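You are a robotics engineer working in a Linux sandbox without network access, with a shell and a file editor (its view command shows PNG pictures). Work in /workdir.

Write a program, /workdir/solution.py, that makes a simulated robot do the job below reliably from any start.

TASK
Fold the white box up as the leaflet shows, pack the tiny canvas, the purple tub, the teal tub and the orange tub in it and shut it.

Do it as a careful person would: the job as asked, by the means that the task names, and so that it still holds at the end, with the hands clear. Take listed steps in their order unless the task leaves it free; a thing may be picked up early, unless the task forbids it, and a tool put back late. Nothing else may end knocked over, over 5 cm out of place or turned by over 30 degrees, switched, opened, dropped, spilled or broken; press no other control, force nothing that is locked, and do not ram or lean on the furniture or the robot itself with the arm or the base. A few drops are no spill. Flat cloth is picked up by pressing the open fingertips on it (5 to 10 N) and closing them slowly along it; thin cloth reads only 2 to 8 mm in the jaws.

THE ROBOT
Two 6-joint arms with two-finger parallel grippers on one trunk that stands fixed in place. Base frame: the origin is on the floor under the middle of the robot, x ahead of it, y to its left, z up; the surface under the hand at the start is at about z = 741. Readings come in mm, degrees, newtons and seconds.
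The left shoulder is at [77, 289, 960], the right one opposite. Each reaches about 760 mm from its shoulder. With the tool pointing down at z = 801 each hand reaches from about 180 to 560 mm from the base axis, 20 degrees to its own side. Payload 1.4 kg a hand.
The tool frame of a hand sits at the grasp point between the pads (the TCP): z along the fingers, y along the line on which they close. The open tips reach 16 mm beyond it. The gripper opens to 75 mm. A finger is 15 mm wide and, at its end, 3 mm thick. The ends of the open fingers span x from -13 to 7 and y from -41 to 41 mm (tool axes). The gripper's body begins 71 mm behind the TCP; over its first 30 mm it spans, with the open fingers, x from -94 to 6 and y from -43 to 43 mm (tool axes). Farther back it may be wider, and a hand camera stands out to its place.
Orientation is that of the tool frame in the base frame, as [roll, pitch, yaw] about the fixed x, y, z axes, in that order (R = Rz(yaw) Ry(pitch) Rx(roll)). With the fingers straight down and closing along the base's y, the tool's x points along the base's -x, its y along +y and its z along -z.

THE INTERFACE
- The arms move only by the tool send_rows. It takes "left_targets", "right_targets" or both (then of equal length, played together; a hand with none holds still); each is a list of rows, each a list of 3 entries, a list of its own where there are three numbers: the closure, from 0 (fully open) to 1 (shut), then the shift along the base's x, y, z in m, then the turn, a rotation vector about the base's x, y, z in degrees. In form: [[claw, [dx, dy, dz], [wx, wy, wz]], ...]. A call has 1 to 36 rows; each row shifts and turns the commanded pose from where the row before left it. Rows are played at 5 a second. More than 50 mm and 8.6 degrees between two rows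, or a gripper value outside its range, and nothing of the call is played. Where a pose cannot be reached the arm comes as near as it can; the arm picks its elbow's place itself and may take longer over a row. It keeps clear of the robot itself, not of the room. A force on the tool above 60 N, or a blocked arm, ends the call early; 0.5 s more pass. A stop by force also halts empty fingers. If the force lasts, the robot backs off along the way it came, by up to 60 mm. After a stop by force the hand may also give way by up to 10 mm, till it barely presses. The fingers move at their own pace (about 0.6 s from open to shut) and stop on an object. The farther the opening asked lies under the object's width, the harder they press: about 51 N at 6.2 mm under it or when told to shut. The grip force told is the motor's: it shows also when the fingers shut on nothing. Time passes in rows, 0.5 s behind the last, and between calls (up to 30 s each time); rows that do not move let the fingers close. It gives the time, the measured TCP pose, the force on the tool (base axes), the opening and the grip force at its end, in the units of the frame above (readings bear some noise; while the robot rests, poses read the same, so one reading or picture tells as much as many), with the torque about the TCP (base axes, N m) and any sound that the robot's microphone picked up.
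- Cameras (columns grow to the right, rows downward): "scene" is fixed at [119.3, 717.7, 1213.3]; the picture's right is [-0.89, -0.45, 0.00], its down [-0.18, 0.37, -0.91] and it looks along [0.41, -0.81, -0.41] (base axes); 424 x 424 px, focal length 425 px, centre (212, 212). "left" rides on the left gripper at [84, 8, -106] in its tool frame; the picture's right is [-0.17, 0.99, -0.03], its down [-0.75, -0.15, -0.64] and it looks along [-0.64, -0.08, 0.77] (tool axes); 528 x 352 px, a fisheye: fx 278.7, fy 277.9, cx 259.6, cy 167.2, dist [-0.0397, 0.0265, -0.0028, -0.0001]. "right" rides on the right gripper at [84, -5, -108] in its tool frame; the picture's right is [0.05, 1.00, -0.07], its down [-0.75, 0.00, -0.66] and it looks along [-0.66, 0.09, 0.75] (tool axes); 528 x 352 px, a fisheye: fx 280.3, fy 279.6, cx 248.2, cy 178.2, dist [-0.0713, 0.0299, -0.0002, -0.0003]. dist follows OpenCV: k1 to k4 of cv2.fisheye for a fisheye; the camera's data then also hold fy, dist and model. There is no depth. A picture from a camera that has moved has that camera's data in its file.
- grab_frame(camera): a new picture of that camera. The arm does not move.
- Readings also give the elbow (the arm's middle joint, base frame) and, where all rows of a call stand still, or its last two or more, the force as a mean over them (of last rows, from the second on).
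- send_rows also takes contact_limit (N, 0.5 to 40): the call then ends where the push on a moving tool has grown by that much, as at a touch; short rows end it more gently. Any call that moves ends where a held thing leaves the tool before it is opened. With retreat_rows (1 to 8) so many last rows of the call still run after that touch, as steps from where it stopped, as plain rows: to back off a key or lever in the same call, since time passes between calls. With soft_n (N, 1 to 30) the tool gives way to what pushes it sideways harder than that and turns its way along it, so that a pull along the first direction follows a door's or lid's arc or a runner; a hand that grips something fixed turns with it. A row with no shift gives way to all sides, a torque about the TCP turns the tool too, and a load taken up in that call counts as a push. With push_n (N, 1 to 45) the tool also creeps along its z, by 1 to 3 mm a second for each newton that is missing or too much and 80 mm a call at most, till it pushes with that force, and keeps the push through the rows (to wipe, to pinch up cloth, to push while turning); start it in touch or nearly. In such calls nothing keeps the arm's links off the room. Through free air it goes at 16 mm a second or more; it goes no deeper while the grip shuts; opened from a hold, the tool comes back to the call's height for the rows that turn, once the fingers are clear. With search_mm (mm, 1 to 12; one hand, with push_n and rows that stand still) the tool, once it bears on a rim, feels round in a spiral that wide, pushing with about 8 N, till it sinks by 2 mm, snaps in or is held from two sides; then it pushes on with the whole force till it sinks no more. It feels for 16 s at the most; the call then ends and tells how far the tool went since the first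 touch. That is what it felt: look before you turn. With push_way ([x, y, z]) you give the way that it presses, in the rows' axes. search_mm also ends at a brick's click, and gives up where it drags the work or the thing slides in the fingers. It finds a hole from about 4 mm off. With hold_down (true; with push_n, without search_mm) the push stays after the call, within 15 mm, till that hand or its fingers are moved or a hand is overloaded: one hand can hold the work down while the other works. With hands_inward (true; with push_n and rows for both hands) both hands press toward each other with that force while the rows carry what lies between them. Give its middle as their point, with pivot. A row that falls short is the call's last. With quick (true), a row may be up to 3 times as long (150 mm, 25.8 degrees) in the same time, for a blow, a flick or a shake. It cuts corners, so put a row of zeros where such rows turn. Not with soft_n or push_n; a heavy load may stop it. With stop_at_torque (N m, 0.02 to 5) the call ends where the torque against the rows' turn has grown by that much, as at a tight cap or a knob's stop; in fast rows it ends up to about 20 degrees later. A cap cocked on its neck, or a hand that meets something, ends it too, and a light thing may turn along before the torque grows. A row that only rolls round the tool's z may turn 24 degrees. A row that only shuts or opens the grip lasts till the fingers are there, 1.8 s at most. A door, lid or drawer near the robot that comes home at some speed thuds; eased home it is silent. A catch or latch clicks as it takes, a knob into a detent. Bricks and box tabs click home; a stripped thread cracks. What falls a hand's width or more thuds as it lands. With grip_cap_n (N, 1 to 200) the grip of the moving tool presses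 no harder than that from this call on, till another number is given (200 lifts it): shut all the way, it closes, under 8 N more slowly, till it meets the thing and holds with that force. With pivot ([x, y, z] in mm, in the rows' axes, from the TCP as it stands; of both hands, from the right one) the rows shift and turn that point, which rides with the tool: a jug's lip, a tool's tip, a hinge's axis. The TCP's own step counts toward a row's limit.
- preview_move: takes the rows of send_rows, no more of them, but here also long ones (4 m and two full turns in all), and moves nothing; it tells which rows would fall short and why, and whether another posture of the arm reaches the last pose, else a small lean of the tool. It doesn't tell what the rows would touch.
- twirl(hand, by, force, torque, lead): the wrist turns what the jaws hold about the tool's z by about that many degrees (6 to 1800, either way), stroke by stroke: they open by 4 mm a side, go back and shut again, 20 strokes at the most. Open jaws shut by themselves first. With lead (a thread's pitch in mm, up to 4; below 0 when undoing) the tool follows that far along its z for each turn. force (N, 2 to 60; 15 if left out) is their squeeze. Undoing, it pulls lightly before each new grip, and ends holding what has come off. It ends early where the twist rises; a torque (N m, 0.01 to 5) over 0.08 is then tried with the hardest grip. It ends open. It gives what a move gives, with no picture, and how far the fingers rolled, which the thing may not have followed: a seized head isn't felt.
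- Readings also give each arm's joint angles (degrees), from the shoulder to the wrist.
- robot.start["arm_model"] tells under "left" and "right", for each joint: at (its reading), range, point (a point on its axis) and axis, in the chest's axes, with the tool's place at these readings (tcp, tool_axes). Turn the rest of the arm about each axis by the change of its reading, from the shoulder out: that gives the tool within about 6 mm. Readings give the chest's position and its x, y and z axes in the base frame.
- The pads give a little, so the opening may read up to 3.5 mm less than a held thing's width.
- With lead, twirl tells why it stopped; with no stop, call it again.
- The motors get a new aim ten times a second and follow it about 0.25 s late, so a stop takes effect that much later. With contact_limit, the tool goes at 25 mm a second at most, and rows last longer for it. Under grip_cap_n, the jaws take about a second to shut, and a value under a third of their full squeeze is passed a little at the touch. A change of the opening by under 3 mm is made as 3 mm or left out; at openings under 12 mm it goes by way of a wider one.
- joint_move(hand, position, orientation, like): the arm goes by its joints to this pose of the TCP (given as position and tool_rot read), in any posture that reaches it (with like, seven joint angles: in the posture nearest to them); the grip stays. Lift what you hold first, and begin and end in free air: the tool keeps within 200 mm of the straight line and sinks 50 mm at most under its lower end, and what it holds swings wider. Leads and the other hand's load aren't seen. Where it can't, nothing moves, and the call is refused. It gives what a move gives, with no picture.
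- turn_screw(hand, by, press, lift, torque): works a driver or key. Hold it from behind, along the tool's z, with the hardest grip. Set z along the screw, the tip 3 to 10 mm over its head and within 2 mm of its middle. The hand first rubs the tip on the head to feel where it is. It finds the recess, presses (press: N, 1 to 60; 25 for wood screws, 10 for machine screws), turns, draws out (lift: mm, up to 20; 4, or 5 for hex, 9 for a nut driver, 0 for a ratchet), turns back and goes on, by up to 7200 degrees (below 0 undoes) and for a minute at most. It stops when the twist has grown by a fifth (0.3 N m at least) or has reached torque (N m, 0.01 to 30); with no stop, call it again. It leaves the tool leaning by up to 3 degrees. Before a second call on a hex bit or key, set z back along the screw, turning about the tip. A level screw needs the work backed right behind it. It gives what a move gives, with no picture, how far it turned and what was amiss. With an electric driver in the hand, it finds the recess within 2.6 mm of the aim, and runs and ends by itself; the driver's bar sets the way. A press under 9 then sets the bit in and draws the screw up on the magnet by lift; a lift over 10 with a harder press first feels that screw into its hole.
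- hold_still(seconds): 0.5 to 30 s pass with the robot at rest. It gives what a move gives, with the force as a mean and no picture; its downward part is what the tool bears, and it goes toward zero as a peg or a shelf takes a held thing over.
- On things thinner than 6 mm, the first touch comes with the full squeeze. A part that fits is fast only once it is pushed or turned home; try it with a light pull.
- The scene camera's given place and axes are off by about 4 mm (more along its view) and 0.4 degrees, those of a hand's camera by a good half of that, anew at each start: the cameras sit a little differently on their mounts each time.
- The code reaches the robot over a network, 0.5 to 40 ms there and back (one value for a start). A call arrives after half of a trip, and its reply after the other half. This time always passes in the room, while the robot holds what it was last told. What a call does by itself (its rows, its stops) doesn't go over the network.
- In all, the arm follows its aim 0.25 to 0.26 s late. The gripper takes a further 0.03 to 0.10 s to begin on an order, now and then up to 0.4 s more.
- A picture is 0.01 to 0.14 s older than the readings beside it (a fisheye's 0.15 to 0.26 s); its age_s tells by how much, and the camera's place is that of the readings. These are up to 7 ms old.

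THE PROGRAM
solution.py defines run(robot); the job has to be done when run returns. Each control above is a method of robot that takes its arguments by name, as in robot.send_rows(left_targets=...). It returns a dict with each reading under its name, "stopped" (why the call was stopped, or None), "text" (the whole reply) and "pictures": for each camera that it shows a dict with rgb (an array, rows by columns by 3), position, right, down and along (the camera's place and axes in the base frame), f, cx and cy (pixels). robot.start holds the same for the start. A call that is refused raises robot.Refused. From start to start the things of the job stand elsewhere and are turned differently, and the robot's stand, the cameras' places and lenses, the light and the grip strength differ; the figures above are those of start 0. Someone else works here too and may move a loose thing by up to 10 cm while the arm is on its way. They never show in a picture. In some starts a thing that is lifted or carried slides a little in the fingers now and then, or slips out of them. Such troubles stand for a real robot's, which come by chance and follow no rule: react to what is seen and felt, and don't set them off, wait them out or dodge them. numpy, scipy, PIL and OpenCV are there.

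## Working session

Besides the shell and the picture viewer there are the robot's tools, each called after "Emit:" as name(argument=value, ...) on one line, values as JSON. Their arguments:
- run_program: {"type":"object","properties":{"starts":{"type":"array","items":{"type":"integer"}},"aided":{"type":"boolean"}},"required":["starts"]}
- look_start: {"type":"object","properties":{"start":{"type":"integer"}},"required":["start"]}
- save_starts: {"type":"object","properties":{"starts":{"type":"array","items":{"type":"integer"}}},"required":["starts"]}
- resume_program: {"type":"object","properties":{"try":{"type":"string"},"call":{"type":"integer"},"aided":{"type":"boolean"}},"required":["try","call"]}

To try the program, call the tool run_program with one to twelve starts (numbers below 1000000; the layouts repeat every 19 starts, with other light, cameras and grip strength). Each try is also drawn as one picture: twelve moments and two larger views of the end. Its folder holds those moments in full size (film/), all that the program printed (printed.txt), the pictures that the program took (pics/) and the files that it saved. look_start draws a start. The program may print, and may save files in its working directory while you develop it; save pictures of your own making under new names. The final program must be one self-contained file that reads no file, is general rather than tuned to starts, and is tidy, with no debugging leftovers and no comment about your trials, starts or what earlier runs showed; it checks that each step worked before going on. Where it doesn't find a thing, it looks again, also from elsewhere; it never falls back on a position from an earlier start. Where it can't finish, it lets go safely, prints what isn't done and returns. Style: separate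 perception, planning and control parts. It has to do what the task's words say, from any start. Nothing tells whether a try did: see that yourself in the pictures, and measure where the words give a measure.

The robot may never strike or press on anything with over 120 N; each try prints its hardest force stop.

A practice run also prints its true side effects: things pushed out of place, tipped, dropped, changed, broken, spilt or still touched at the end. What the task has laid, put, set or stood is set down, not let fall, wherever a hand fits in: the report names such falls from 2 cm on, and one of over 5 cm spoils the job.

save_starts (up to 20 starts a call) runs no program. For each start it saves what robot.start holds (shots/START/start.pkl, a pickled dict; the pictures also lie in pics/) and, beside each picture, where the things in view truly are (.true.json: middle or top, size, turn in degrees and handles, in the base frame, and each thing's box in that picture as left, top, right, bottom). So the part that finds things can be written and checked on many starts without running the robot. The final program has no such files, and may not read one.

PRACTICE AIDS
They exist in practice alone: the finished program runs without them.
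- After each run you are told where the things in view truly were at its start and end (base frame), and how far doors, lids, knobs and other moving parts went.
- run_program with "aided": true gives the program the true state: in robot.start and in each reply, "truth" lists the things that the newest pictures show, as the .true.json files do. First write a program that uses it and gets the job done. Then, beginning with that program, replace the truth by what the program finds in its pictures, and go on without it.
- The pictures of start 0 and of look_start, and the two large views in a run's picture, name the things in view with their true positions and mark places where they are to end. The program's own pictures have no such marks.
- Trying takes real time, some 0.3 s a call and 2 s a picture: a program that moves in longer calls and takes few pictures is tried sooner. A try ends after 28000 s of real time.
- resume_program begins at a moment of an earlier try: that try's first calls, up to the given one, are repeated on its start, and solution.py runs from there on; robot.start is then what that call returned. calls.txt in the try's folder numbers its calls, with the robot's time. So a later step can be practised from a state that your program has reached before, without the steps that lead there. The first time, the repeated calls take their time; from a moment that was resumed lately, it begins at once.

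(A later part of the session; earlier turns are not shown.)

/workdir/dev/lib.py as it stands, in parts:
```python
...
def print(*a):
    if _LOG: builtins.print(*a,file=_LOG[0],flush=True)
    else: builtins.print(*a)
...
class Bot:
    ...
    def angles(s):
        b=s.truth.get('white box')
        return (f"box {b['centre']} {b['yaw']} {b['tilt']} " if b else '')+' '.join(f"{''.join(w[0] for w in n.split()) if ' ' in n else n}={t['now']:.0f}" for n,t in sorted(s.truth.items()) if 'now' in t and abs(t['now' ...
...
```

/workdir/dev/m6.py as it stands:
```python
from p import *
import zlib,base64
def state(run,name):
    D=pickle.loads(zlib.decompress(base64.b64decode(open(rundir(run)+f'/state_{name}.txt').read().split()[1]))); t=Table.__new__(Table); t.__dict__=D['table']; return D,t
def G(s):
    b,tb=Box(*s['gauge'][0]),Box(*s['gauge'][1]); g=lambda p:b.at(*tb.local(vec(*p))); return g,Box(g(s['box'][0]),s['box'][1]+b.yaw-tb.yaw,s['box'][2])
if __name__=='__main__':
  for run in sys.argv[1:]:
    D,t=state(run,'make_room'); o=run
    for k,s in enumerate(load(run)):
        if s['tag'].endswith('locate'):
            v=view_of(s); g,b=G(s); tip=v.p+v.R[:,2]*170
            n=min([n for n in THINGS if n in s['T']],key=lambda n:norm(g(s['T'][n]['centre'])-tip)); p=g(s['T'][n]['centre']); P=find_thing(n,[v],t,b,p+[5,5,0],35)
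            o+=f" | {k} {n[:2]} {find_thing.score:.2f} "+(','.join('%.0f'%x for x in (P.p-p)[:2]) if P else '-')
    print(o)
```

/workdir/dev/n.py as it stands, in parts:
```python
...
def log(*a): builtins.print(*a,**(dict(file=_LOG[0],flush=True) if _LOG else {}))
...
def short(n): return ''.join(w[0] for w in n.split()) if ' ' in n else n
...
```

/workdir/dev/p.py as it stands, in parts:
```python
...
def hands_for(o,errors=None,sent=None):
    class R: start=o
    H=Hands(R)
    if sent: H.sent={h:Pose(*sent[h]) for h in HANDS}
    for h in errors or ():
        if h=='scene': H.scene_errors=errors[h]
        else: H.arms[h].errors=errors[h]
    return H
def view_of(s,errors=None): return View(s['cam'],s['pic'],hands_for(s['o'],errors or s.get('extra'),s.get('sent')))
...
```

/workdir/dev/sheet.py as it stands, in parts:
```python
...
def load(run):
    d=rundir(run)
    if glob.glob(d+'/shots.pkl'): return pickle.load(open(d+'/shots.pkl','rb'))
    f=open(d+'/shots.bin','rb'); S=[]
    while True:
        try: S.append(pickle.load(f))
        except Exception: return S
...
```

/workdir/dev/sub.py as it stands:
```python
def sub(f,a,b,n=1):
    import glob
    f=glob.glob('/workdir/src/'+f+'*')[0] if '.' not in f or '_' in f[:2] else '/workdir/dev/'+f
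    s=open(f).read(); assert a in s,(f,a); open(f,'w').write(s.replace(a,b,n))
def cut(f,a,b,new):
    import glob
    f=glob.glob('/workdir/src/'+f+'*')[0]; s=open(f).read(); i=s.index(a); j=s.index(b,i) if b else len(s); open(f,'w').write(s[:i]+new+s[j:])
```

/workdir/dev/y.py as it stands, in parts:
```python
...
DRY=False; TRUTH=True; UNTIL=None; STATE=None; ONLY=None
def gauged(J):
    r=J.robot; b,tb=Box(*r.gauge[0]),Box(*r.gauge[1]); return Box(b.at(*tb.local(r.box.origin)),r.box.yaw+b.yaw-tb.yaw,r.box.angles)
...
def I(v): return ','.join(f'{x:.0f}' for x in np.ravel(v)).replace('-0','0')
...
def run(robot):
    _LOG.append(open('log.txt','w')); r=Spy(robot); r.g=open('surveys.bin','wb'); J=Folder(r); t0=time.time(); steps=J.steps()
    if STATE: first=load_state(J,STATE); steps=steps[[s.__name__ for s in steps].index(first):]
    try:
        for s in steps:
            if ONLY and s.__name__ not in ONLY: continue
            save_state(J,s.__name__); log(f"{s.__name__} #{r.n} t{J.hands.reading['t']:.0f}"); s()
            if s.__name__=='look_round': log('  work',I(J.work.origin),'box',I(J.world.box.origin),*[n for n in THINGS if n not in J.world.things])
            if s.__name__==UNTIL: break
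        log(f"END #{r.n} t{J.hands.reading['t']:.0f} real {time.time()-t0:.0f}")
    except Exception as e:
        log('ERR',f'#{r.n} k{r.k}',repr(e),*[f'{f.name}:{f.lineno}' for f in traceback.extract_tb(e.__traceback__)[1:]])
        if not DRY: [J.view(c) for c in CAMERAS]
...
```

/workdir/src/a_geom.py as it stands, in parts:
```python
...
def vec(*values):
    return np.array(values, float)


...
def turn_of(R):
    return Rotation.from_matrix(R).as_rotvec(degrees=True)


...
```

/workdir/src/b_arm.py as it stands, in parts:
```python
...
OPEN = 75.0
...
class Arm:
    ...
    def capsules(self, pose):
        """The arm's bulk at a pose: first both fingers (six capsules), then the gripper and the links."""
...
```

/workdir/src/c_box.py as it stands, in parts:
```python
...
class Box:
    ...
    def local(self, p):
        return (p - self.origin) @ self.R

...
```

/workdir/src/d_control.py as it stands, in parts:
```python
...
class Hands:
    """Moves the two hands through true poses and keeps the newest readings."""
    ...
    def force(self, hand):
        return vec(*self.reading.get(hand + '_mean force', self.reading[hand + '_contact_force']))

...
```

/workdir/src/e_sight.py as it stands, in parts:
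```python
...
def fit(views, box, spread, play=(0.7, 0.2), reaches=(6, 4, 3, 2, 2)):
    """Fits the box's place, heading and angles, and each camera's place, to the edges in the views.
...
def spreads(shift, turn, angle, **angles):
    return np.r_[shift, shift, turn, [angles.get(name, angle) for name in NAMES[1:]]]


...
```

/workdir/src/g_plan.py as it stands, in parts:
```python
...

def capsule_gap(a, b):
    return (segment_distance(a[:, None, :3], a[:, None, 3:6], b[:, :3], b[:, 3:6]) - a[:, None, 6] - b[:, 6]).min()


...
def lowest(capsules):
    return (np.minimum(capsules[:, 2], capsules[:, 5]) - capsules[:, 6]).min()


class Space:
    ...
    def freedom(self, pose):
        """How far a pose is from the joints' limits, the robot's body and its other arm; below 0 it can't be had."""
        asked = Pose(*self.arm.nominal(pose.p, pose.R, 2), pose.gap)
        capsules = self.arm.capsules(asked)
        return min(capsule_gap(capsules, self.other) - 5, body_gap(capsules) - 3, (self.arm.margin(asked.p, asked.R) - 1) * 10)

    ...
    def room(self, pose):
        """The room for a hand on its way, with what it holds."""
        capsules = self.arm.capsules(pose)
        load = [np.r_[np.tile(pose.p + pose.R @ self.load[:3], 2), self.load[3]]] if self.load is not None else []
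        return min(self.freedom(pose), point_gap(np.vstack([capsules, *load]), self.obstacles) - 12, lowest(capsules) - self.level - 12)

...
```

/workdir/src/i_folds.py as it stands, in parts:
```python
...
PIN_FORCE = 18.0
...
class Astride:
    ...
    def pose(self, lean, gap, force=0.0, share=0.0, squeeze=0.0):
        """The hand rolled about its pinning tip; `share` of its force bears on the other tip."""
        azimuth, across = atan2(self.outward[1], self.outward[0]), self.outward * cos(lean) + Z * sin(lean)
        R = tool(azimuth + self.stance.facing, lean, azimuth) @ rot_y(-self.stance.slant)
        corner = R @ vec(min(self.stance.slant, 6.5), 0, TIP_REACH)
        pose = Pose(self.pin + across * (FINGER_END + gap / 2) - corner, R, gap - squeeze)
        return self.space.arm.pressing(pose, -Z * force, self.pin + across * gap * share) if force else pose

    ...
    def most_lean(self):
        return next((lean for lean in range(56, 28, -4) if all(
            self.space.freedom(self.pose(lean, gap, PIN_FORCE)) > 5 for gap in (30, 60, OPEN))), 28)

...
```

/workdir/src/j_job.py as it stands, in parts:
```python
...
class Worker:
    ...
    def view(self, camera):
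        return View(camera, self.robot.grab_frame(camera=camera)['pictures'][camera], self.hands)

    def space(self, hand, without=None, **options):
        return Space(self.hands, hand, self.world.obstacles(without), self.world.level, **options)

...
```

View /workdir/v/s.png

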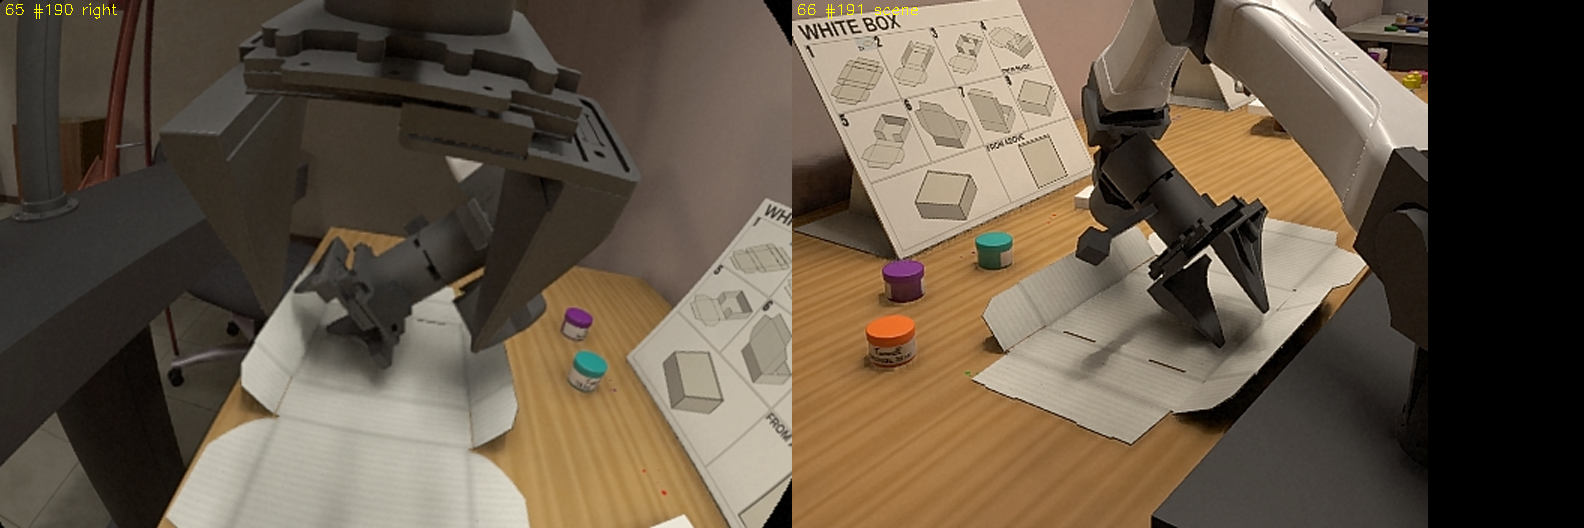

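```bash
cd /workdir/dev && cat > m10.py <<'E'
from m6 import *
def resid(s):
    v=view_of(s); g,b=G(s); f=fit([v],b,spreads(.01,.01,.01),play=(10,3),reaches=(10,8,6,4,3,2,2)); H=hands_for(s['o'],s['extra'],s['sent']); tips=H.pose(s['cam']).p
    w=f.views[0]; return w.p+w.R@v.R.T@(tips-v.p)-tips,turn_of(w.R@v.R.T),f.support,f.count,v.joints
if __name__=='__main__':
  for run in sys.argv[1:]:
    for k,s in enumerate(load(run)):
        if s['cam']!='scene' and s['gauge'] and 'locate' not in s['tag']:
            d,w,su,c,q=resid(s); print(run,k,s['cam'][0],s['tag'][:12],d,w,'%.2f %d'%(su,c),q[0].round(),q[1].round(2))
E
python3 m10.py 57:5 57:0
```

```text
57:5 3 l look_round/l [3.2 5.  0.4] [-0.2  0.4 -0.1] 0.78 152 [31. 18. 93. 54. 99. 34.] [ 0.4 -0.1]
57:5 4 r look_round/l [ 0.4 -1.3 -0.4] [-1.5  2.   0.4] 0.75 116 [31. 19. 93. 55. 97. 30.] [ 0.4 -0.1]
57:5 5 l look_round/l [4.  0.7 0.5] [-0.1  0.2  0.3] 0.79 154 [ 36.  20. 101.  64.  99. -49.] [-0.1 -0.1]
57:5 6 r look_round/l [ 0.7 -7.   1.1] [-0.9  2.2  0.4] 0.68 128 [ 36.  21. 101.  64.  98. -54.] [-0.1 -0.1]
57:5 7 l look_round/l [ 4.8  1.8 -0.6] [-0.7  1.2  0.1] 0.77 182 [ 33.  24.  94.  59. 101. -92.] [ 0.2 -0.1]
57:5 8 r look_round/l [ -2.3 -12.7  -3.2] [0.4 2.2 0.3] 0.53 106 [ 33.  25.  95.  59.  99. -97.] [ 0.1 -0.1]
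57:5 9 l look_round/l [ 5.  -1.1 -0.7] [-0.1 -0.1 -0.4] 0.77 120 [ 16.   7. 135.   1.  89.   0.] [0.9 0. ]
57:5 10 r look_round/l [-0.1 -2.6 -5.1] [-0.6  1.7  0.8] 0.76 129 [ 16.   8. 135.   2.  88.  -3.] [0.9 0.1]
57:5 11 l look_round/l [ 2.1 -2.6  1.8] [-0.5  0.2  0.1] 0.80 148 [ -6.   7. 109.  48.  85. -20.] [0.3 0.1]
57:5 12 r look_round/l [-1.5  0.  -1.5] [0.4 2.  0.6] 0.80 117 [ -5.   8. 109.  49.  84. -24.] [0.3 0.1]
57:5 13 l look_round/l [ 4.5  4.6 -0.7] [ 0.9  0.6 -0.2] 0.76 192 [ 60.  20. 107.  43. 115.  76.] [ 0.2 -0.3]
57:5 14 r look_round/l [ 5.8 -9.3 -4.3] [-2.2  0.6  0.6] 0.75 195 [ 64.  28.  96.  46. 112.  68.] [ 0.3 -0.3]
57:5 15 l look_round/l [5.2 0.8 1.1] [-0.7  0.4  0.1] 0.86 126 [ 17.  13. 117.  35.  70. -54.] [0.4 0.2]
57:5 16 r look_round/l [-0.9 -5.7 -1.9] [-0.8  2.1  0.8] 0.78 122 [ 25.  22. 107.  37.  69. -56.] [0.3 0.3]
57:5 22 l fold_first_s [-1.1  3.2  0.5] [0.1 0.3 0.2] 0.83 112 [ 26.  64.  55.  59.  91. -45.] [-0. -0.]
57:5 23 r fold_first_s [ 1.2 -0.5 -0.6] [-0.2  0.4  0. ] 0.84 119 [ 19.  35.  70.  64.  66. -69.] [0.2 0.3]
57:5 25 l fold_first_s [-0.7  4.7 -0.1] [0.1 0.2 0.3] 0.87 111 [ 26.  64.  57.  55.  94. -45.] [0.1 0. ]
57:5 26 r fold_first_s [ 1.3 -0.4 -0.6] [-0.2  0.4  0. ] 0.85 114 [ 19.  35.  70.  64.  66. -69.] [0.2 0.3]
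57:5 28 l fold_first_s [-1.2  4.3  0.7] [0.2 0.2 0.3] 0.87 111 [ 26.  64.  57.  55.  93. -45.] [ 0. -0.]
57:5 29 r fold_first_s [ 1.2 -0.4 -0.7] [-0.2  0.4  0. ] 0.86 114 [ 19.  35.  70.  64.  66. -69.] [0.2 0.3]
57:5 31 l fold_first_s [-1.2  3.1  0.6] [0.3 0.1 0.1] 0.88 111 [ 26.  64.  57.  55.  93. -45.] [-0.  0.]
57:5 32 r fold_first_s [ 0.8 -0.3 -0.6] [-0.2  0.4  0. ] 0.86 115 [ 19.  35.  70.  64.  66. -69.] [0.2 0.3]
57:5 34 l fold_first_s [-1.8  3.2  0.1] [0.3 0.3 0.2] 0.77 98 [ 26.  64.  57.  55.  94. -45.] [0.  0.1]
57:5 35 r fold_first_s [ 0.7 -0.6 -0.5] [-0.2  0.3  0.1] 0.83 110 [ 19.  35.  70.  64.  66. -69.] [0.2 0.3]
57:5 37 l fold_first_s [-0.6  5.1  0.6] [ 0.3 -0.2  0.2] 0.69 78 [ 27.  61.  64.  51.  93. -44.] [0.1 0. ]
57:5 38 r fold_first_s [ 0.3 -0.7 -0.6] [-0.2  0.3 -0. ] 0.82 106 [ 19.  35.  70.  64.  66. -69.] [0.2 0.3]
57:5 40 l draw_box/_sv [0.3 4.1 1.3] [ 0.7 -0.1  0.4] 0.67 114 [ 38.  58.  56.  64.  91. -47.] [-0. -0.]
57:5 41 r draw_box/_sv [ 1.1 -0.4  0.5] [-0.1 -0.   0.3] 0.76 102 [ 16.  10. 105.  56.  66. -72.] [0.3 0.3]
57:5 43 l draw_box/_sv [0.3 3.2 1.6] [ 0.3 -0.1  0.1] 0.69 115 [ 37.  61.  49.  68.  91. -48.] [ 0. -0.]
57:5 44 r draw_box/_sv [ 0.6 -0.8  0.8] [-0.1 -0.1  0.1] 0.80 102 [ 16.   9. 105.  56.  66. -72.] [0.2 0.3]
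57:5 46 l calibrate/lo [ 0.8 -0.1 -0.1] [-0.4 -0.2 -0.3] 0.76 111 [  9.  30. 117.  23.  58.  16.] [0.4 0.3]
57:5 47 l calibrate/lo [1.5 1.4 0. ] [-0.  -0.   0.4] 0.77 114 [ 43.  22. 127.   2. 115. -47.] [ 0.8 -0.3]
57:5 48 l calibrate/lo [ 0.2 -1.5  0.5] [ 0.2 -0.3 -0.2] 0.85 110 [ 32.  41.  92.  69.  77. -56.] [-0.6  0.1]
57:5 49 l calibrate/lo [0.9 0.1 0.3] [0.1 0.  0.2] 0.70 93 [ 36.  34. 107.  37.  91. -49.] [ 0.1 -0.1]
57:5 50 l calibrate/lo [1.3 1.5 0.5] [-0.1  0.   0.1] 0.85 98 [ 41.  49.  76.  65. 106.  47.] [-0.5 -0.2]
57:5 51 l calibrate/lo [0.3 1.1 0.7] [-0.4  0.5 -0.1] 0.72 125 [ 36.  36.  98.  44.  92. 101.] [0. 0.]
57:5 52 r calibrate/lo [-0.4 -0.2  1.1] [0.  0.2 0.2] 0.84 124 [  9.  32. 114.  26.  55.  10.] [0.2 0.4]
57:5 53 r calibrate/lo [1.3 0.1 0. ] [ 0.   0.1 -0.2] 0.74 102 [ 42.  23. 127.  -0. 112. -53.] [ 0.8 -0.2]
57:5 54 r calibrate/lo [1.6 0.3 1.1] [0.  0.3 0.4] 0.81 126 [ 32.  42.  90.  70.  76. -62.] [-0.6  0.2]
57:5 55 r calibrate/lo [ 1.  -1.6  0.7] [0.5 0.2 0.1] 0.80 64 [ 35.  35. 107.  37.  89. -55.] [ 0.1 -0. ]
57:5 56 r calibrate/lo [1.4 1.7 0.4] [-0.2  0.4 -0.4] 0.84 121 [ 41.  50.  75.  66. 104.  42.] [-0.4 -0.2]
57:5 57 r calibrate/lo [0.6 1.2 0.1] [-0.1  0.4  0.3] 0.85 118 [36. 37. 96. 44. 89. 95.] [0.1 0. ]
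57:5 58 l fold_sides/_ [-0.4  1.   1.5] [ 0.4  0.1 -0.1] 0.70 79 [ 55.  28. 123.  25.  92. -29.] [ 0.1 -0.1]
57:5 59 r fold_sides/_ [0.5 1.  0.5] [-0.1  0.3  0.2] 0.81 108 [ 17.   8. 107.  55.  66. -71.] [0.2 0.3]
57:5 61 l fold_sides/_ [-0.1  1.   1.3] [ 0.4  0.2 -0.1] 0.60 60 [ 55.  30. 122.  27.  90. -29.] [0.1 0. ]
57:5 62 r fold_sides/_ [0.9 1.4 0.2] [-0.1  0.4  0.3] 0.83 102 [ 17.   8. 107.  55.  66. -71.] [0.2 0.3]
57:5 64 l  [-11.8 -18.2 -11.8] [-0.3 -2.9  1.2] 0.50 38 [ 37.  68.  66.  86.  64. -55.] [-0.9  0.2]
57:5 65 r  [ 1.8 -2.7 -0.3] [0.5 0.5 0.6] 0.64 64 [ 17.   8. 107.  55.  66. -71.] [0.3 0.2]
57:0 3 l look_round/l [-0.1 -0.8 -0.5] [-0.2 -0.  -0.1] 0.78 133 [30. 20. 88. 60. 96. 27.] [ 0.4 -0.1]
57:0 4 r look_round/l [-0.5  1.  -0.4] [ 0.1 -0.1  0.2] 0.80 151 [31. 17. 92. 56. 98. 30.] [ 0.5 -0.1]
57:0 5 l look_round/l [ 1.8 -2.1  1.8] [-0.1  0.6  0.3] 0.85 163 [ 35.  21.  97.  69.  97. -57.] [-0.2 -0.1]
57:0 6 r look_round/l [ 2.8 -1.8  0.6] [ 0.5  0.7 -0. ] 0.73 152 [ 36.  19. 100.  65.  98. -53.] [-0.1 -0.1]
57:0 7 l look_round/l [ 1.3 -2.9  0.5] [-0.   1.5  0.3] 0.85 185 [ 33.  26.  91.  64.  98. -99.] [-0.  -0.1]
57:0 8 r look_round/l [ 1.   0.1 -0. ] [0.5 0.8 0.4] 0.84 182 [ 34.  23.  94.  60. 100. -96.] [ 0.3 -0.2]
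57:0 9 l look_round/l [ 1.3 -3.1  0.6] [-0.4  0.3  0. ] 0.84 129 [ 15.   8. 132.   7.  86.  -6.] [0.9 0.1]
57:0 10 r look_round/l [ 2.6 -0.9  0.4] [ 0.4 -0.4  0.7] 0.84 147 [ 16.   6. 134.   3.  88.  -4.] [1.  0.1]
57:0 11 l look_round/l [ 0.4 -2.6  1.4] [-0.4  0.4  0.2] 0.84 145 [ -5.   9. 105.  54.  83. -26.] [0.3 0.1]
57:0 12 r look_round/l [ 1.9 -0.9  2. ] [ 0.6 -0.4  0.3] 0.83 153 [ -5.   7. 108.  50.  84. -24.] [0.4 0.1]
57:0 13 l look_round/l [0.4 1.8 1.3] [ 0.1 -0.  -0.2] 0.77 201 [ 63.  32.  87.  52. 111.  65.] [ 0.3 -0.2]
57:0 14 r look_round/l [ 0.1 -3.6 -3.1] [-0.2  0.1  0.1] 0.76 199 [ 58.  19. 108.  44. 113.  71.] [ 0.2 -0.3]
57:0 15 l look_round/l [1.9 0.4 0.9] [-0.3  1.3  0.3] 0.89 117 [ 26.  26.  97.  44.  67. -57.] [0.3 0.2]
57:0 16 r look_round/l [ 3.  -2.7  1.2] [0.9 0.  0.3] 0.83 131 [ 14.  11. 117.  37.  68. -58.] [0.5 0.2]
57:0 27 l fold_first_s [0.  4.6 0.6] [0.2 0.4 0.2] 0.79 114 [ 23.  67.  50.  55.  66. -65.] [-0.2  0.2]
57:0 28 r fold_first_s [ 0.4  1.1 -0.2] [0.  0.3 0.3] 0.89 121 [  5.  39.  61.  76.  66. -84.] [0.1 0.2]
57:0 30 l fold_first_s [-0.3  3.7 -1.7] [0.  0.3 0.1] 0.80 116 [ 24.  67.  50.  51.  67. -65.] [0.3 0.1]
57:0 31 r fold_first_s [ 0.3  1.3 -0.2] [-0.   0.3  0.3] 0.89 121 [  5.  39.  61.  76.  66. -84.] [0.1 0.2]
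57:0 33 l fold_first_s [ 1.5  3.9 -0.2] [0.1 0.  0.1] 0.81 118 [ 23.  67.  50.  52.  67. -65.] [0.5 0.1]
57:0 34 r fold_first_s [ 0.   1.3 -0.1] [-0.   0.3  0.3] 0.89 121 [  5.  39.  61.  76.  66. -84.] [0.1 0.2]
57:0 36 l fold_first_s [3.3 3.4 1. ] [ 0.2 -0.3  0.3] 0.73 105 [ 24.  67.  52.  51.  66. -65.] [ 0.5 -0.1]
57:0 37 r fold_first_s [-0.4  0.3 -0.5] [-0.   0.3  0.1] 0.84 120 [  5.  39.  62.  76.  66. -84.] [0.1 0.2]
57:0 39 l fold_first_s [2.7 3.2 1.8] [ 0.3 -0.4  0.4] 0.65 88 [ 25.  60.  64.  44.  67. -64.] [0.4 0.1]
57:0 40 r fold_first_s [-0.1  0.5 -0.5] [-0.   0.3  0.2] 0.83 119 [  5.  39.  62.  76.  66. -84.] [0.1 0.2]
57:0 42 l draw_box/_sv [-3.9  2.9 -1.1] [0.2 1.6 0.4] 0.76 102 [ 21.  44.  79.  56.  89. 109.] [-1.6  0.1]
57:0 43 r draw_box/_sv [-0.7 -0.3  0.1] [ 0. -0.  0.] 0.80 117 [ 15.  13.  99.  59.  67. -74.] [0.2 0.3]
57:0 45 l draw_box/_sv [ 2.4 -0.9  1.3] [ 0.3 -0.3  0.1] 0.71 145 [ 29.  63.  43.  77.  88. -62.] [ 0.2 -0.2]
57:0 46 r draw_box/_sv [-1. -0. -0.] [ 0.1 -0.1  0.1] 0.79 115 [ 15.  13.  99.  59.  67. -73.] [0.2 0.3]
57:0 48 l draw_box/_sv [ 2.9 -0.3  1. ] [ 0.4 -0.3  0.2] 0.72 147 [ 30.  63.  43.  77.  88. -62.] [ 0.2 -0.1]
57:0 49 r draw_box/_sv [-0.2 -0.6 -0.1] [ 0.1 -0.1  0. ] 0.79 116 [ 15.  14.  98.  60.  67. -73.] [0.3 0.3]
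57:0 51 l draw_box/_sv [ 2.5 -0.8  1.6] [ 0.4 -0.5  0.2] 0.71 145 [ 30.  63.  43.  77.  88. -62.] [ 0.2 -0.1]
57:0 52 r draw_box/_sv [-0.4 -0.8 -0.1] [ 0.1 -0.1  0.1] 0.80 116 [ 15.  14.  98.  59.  67. -74.] [0.2 0.2]
57:0 54 l draw_box/_sv [ 3.  -0.3  1.3] [ 0.4 -0.4  0.2] 0.72 147 [ 30.  64.  42.  77.  88. -62.] [ 0.3 -0.1]
57:0 55 r draw_box/_sv [-0.6 -0.4 -0.1] [ 0.1 -0.1  0. ] 0.79 115 [ 15.  13.  99.  59.  67. -74.] [0.2 0.3]
57:0 57 l  [ 3.  -0.2  1.1] [ 0.3 -0.4  0.2] 0.72 147 [ 30.  64.  42.  77.  88. -62.] [ 0.3 -0.1]
57:0 58 r  [-0.7 -0.5 -0.1] [ 0.1 -0.1  0. ] 0.79 115 [ 15.  13.  99.  59.  67. -74.] [0.2 0.3]
```

```bash
cd /workdir/dev && cat >> y.py <<'E'
TRACE=(); PICS=False; SHOW=()
_send=Hands.send
def _sd(H,poses,options):
    try: _send(H,poses,options)
    finally:
        r=H.robot; fr=[f for f in traceback.extract_stack() if 'solution' in f.filename and f.name not in('<module>','run','_sd','send','play','move','move_both','grip') and f.name[0]!='_']
        if getattr(r,'gauge',None) and not DRY:
          on=any(f.name in TRACE for f in fr) and fr[-1].name not in ('travel','settle')
          if on and PICS: [r.J.view(c) for c in (poses if PICS is True else PICS)]
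          b=gauged(r.J)
          for h in poses:
            p=H.pose(h); t=[b.local(p.p+p.R@vec(0,s*(p.gap/2+1.5),16)) for s in (-1,1)]; F=lambda v:','.join(f'{x:.1f}' for x in v)
            line=f"#{r.n} k{r.k} {fr[-1].name}:{fr[-1].lineno} {h[0]} {F(t[0])} {F(t[1]) if p.gap>3 else ''} g{p.gap:.1f}/{H.sent[h].gap:.0f} f{H.reading[h+'_grip_force']:.0f} F{I(H.force(h))}"+' click'*H.reading['text'].count('click')+' left'*('left the tool' in H.reading['text'])
            print(line,'q'+I(H.reading[h+'_joint angles']),file=open('trace.txt','a'))
            if on: log(line,*[f'{short(n)}={r.angles.get(n,0):.0f}' for n in SHOW])
Hands.send=_sd
E
sed -i 's/J=Folder(r); t0/J=Folder(r); r.J=J; t0/' y.py
cat > rs <<'E'
#!/bin/bash
# rs RUN START STEP "extra python"
f=$(ls -d ../runs/$(printf %03d $1)_start$2)/state_$3.txt; echo "STATE='$(cut -d' ' -f2 $f)'; $4" > /tmp/st.py; ./mk y.py /tmp/st.py; echo call $(cut -d' ' -f1 $f)
E
chmod +x rs; python3 - <<'E'
from sub import *
sub('i',"self.space.freedom(self.pose(lean, gap, PIN_FORCE)) > 5 for gap in (30, 60, OPEN))), 28)","self.space.freedom(self.pose(lean, gap, force)) > 20 for gap in (30, OPEN) for force in (0, PIN_FORCE))), 28)")
sub('g',"lowest(capsules) - self.level - 12)","lowest(capsules) - self.level - 12,\n                   capsules[:12, [0, 3]].min() - MAST)")
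sub('g',"\n\ndef capsule_gap","MAST = 110.0  # a hand stays ahead of the robot's mast\n\n\ndef capsule_gap")
E
./rs 57 5 fold_first_side "UNTIL='fold_first_side';TRACE=['crease'];PICS=True;SHOW=['far side']"
```

```text
call 66
```

Emit:
resume_program(try="057_start5", call=66, aided=true)

```text
start 5: the program ran to its end; ended at 190 s after 61 calls; force stops 0; side effects: the hand isn't clear of kit box; picture: runs/058_start5/film.png
truly, at the start (base frame, mm): white box middle [395.0, 99.0, 734.0], turned -165.0 degrees; tiny canvas middle [591.0, -111.0, 743.0], turned -126.0 degrees; white box inside top [395.0, 97.0, 735.0], turned -165.0 degrees; purple tub middle [626.0, 175.0, 749.0], turned 56.0 degrees; teal tub middle [604.0, 59.0, 749.0], turned 13.0 degrees; orange tub middle [513.0, 269.0, 749.0], turned -127.0 degrees; white box right front ear middle [259.0, 173.0, 734.0], turned to -0.0 degrees (shut 90.0, open 0.0); white box front wall middle [368.0, 201.0, 734.0], turned to -0.0 degrees (shut 90.0, open 0.0); white box wall top middle [360.0, 228.0, 734.0], turned to -0.0 degrees (shut 90.0, open 0.0); white box right side middle [286.0, 70.0, 734.0], turned to -0.0 degrees (shut 90.0, open 0.0); white box inner wall middle [353.0, 255.0, 734.0], turned to -0.0 degrees (shut 90.0, open 0.0); white box left front ear middle [475.0, 230.0, 734.0], turned to -0.0 degrees (shut 90.0, open 0.0); white box right back ear middle [314.0, -32.0, 734.0], turned to 0.0 degrees (shut 90.0, open 0.0); square post middle [371.0, -757.0, 742.0], turned 93.0 degrees; white box left side middle [503.0, 128.0, 734.0], turned to 0.0 degrees (shut 90.0, open 0.0); white box back wall middle [422.0, -3.0, 734.0], turned to -0.0 degrees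 (shut 90.0, open 0.0)
truly, at the end (base frame, mm): white box middle [393.0, 98.0, 734.0], turned -165.0 degrees; tiny canvas middle [614.0, -181.0, 742.0], turned -167.0 degrees; white box inside top [394.0, 97.0, 735.0], turned -165.0 degrees; purple tub middle [626.0, 175.0, 749.0], turned 56.0 degrees; teal tub middle [604.0, 59.0, 749.0], turned 13.0 degrees; orange tub middle [536.0, 268.0, 749.0], turned -142.0 degrees; white box left side middle [483.0, 122.0, 759.0], turned to 74.7 degrees (shut 90.0, open 0.0); white box left front ear middle [456.0, 225.0, 758.0], turned to -1.1 degrees (shut 90.0, open 0.0); white box left back ear middle [510.0, 20.0, 758.0], turned to -1.1 degrees (shut 90.0, open 0.0); white box front wall middle [366.0, 200.0, 734.0], turned to 0.0 degrees (shut 90.0, open 0.0); white box back wall middle [420.0, -4.0, 734.0], turned to 0.0 degrees (shut 90.0, open 0.0); white box wall top middle [359.0, 228.0, 734.0], turned to -0.0 degrees (shut 90.0, open 0.0); white box inner wall middle [352.0, 255.0, 734.0], turned to -0.0 degrees (shut 90.0, open 0.0); white box lid middle [446.0, -103.0, 734.0], turned to -0.0 degrees (shut 90.0, open 0.0); white box lid flap middle [472.0, -197.0, 734.0], turned to 0.0 degrees (shut 90.0, open 0.0); white box left lid wing middle [547.0, -80.0, 734.0], turned to 0.0 degrees (shut 90.0, open 0.0)
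truly, parts that move: white box right front ear turns from 90 (shut) to 0 (open) degrees: -0 at the start, -0 to -0 on the way, -0 at the end; white box front wall turns from 90 (shut) to 0 (open) degrees: -0 at the start, -0 to 0.1 on the way, 0 at the end; white box wall top turns from 90 (shut) to 0 (open) degrees: -0 at the start, -0 to -0 on the way, -0 at the end; white box right side turns from 90 (shut) to 0 (open) degrees: -0 at the start, -0 to -0 on the way, 0 at the end; white box inner wall turns from 90 (shut) to 0 (open) degrees: -0 at the start, -0 to -0 on the way, -0 at the end; white box left front ear turns from 90 (shut) to 0 (open) degrees: -0 at the start, -8.6 to -0 on the way, -1.1 at the end; white box right back ear turns from 90 (shut) to 0 (open) degrees: 0 at the start, 0 to 0.3 on the way, 0.3 at the end; white box left side turns from 90 (shut) to 0 (open) degrees: 0 at the start, 0 to 142 on the way, 74.7 at the end
```

```bash
cd /workdir/dev && ./L
```

```text
== 5
fold_first_side #66 t135 | * fs l 0 0 56 | s3 389,95/15 e0,-1 
#73 k4 approach:448 l 84.2,-0.1,7.8 143.1,-0.2,6.0 g56.0/56 f0 F1,-1,1 fs=0
#76 k5 crease:1554 l 84.5,0.2,-1.5 143.3,0.1,-3.0 g55.8/56 f0 F4,0,21 fs=0
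#78 k6 crease:1558 l 84.6,0.2,-1.6 136.7,0.1,-3.3 g49.1/49 f3 F3,-1,22 fs=0
#80 k7 crease:1561 l 85.4,1.1,0.5 124.3,0.5,33.1 g47.8/49 f0 F0,1,20 fs=0
#82 k8 crease:1562 l 85.6,-0.1,8.1 163.4,-0.4,10.9 g74.9/75 f0 F-3,2,1 fs=0 | s11 390,96/15 e1,-2 fs=0 
#87 k12 approach:448 l 86.6,-2.2,8.2 145.4,-2.5,7.2 g55.8/56 f0 F-3,0,0 fs=0
#92 k13 crease:1554 l 83.5,0.6,-1.1 142.1,0.5,-2.9 g55.7/56 f0 F2,-1,21 fs=0
#94 k14 crease:1558 l 85.0,0.1,-1.3 137.7,-0.0,-3.0 g49.8/49 f6 F2,0,20 fs=-0
#96 k15 crease:1561 l 84.7,1.1,0.7 124.6,0.9,34.2 g49.1/49 f2 F-1,0,22 fs=41
#98 k16 crease:1562 l 84.5,-0.2,6.0 162.5,-0.4,8.6 g75.0/75 f0 F1,-1,-1 fs=13 | s19 390,96/15 e1,-3 fs=13 
#103 k20 approach:448 l 65.3,-0.5,6.7 143.3,-1.0,6.3 g75.0/75 f0 F-1,0,0 fs=13
#107 k21 crease:1554 l 63.3,-0.4,-0.6 141.3,-0.7,-1.1 g75.0/75 f0 F0,1,20 fs=13
#109 k22 crease:1561 l 69.4,-0.7,1.6 102.8,-1.0,49.5 g55.4/57 f0 F3,2,18 fs=70
#111 k23 crease:1562 l 69.1,0.8,4.9 146.9,0.4,7.7 g74.9/75 f0 F0,-1,-1 fs=33 | s26 388,95/15 e1,-2 fs=33 
#116 k27 approach:448 l 59.2,0.4,7.3 137.1,0.0,7.5 g74.9/75 f0 F2,-1,-1 fs=33
#120 k28 crease:1554 l 57.1,1.6,-0.7 134.8,1.5,-1.0 g74.7/75 f0 F0,-2,22 fs=33
#122 k29 crease:1561 l 60.7,1.4,1.9 69.7,1.3,14.9 g12.8/14 f0 F1,2,24 fs=142
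#124 k30 crease:1562 l 58.6,1.3,5.5 136.5,0.8,8.0 g75.0/75 f0 F1,0,-1 fs=75 | s33 388,95/15 e0,-1 fs=75 
END #127 t190 real 72
```

```bash
cd /workdir/dev && python3 m6.py 57:15 57:0; python3 - <<'E'
from p import *
print([(k,s['n'],s['tag'].split('/')[-1]) for k,s in enumerate(load('57:15'))][23:38])
print([(k,s['n'],s['tag'].split('/')[-1]) for k,s in enumerate(load('57:0'))][17:28])
E
python3 sheet.py 57:15 "[24,25,26]" 1
```

```text
57:15 | 18 te 0.77 -8,-3 | 19 te 0.95 -2,-1 | 20 or 1.00 -1,0 | 21 or 0.98 3,-3 | 22 pu 0.83 -13,-6 | 23 pu 0.90 7,-1 | 24 ti 1.06 -1,0 | 25 ti 0.33 - | 32 ti 0.33 - | 39 ti 0.30 - | 43 ti 0.34 - | 50 ti 0.34 - | 54 ti 0.37 - | 61 ti 0.34 - | 65 ti 0.39 - | 69 ti 0.38 -
57:0 | 18 pu 0.96 -5,0 | 19 pu 1.00 1,1 | 20 te 0.85 -11,0 | 21 te 0.95 0,-3 | 22 ti 1.08 -1,-1 | 23 ti 0.98 3,-1 | 24 or 0.79 -20,5 | 25 or 0.80 -15,1 | 26 or 0.96 6,-3
[(23, 84, 'locate'), (24, 87, 'locate'), (25, 102, 'locate'), (26, 104, 'search'), (27, 107, 'search'), (28, 108, 'search'), (29, 111, 'search'), (30, 114, 'search'), (31, 115, 'search'), (32, 117, 'locate'), (33, 120, 'search'), (34, 123, 'search'), (35, 124, 'search'), (36, 127, 'search'), (37, 130, 'search')]
[(17, 33, 'look_round'), (18, 35, 'locate'), (19, 53, 'locate'), (20, 56, 'locate'), (21, 76, 'locate'), (22, 79, 'locate'), (23, 96, 'locate'), (24, 99, 'locate'), (25, 101, 'locate'), (26, 117, 'locate'), (27, 121, 'survey')]
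```

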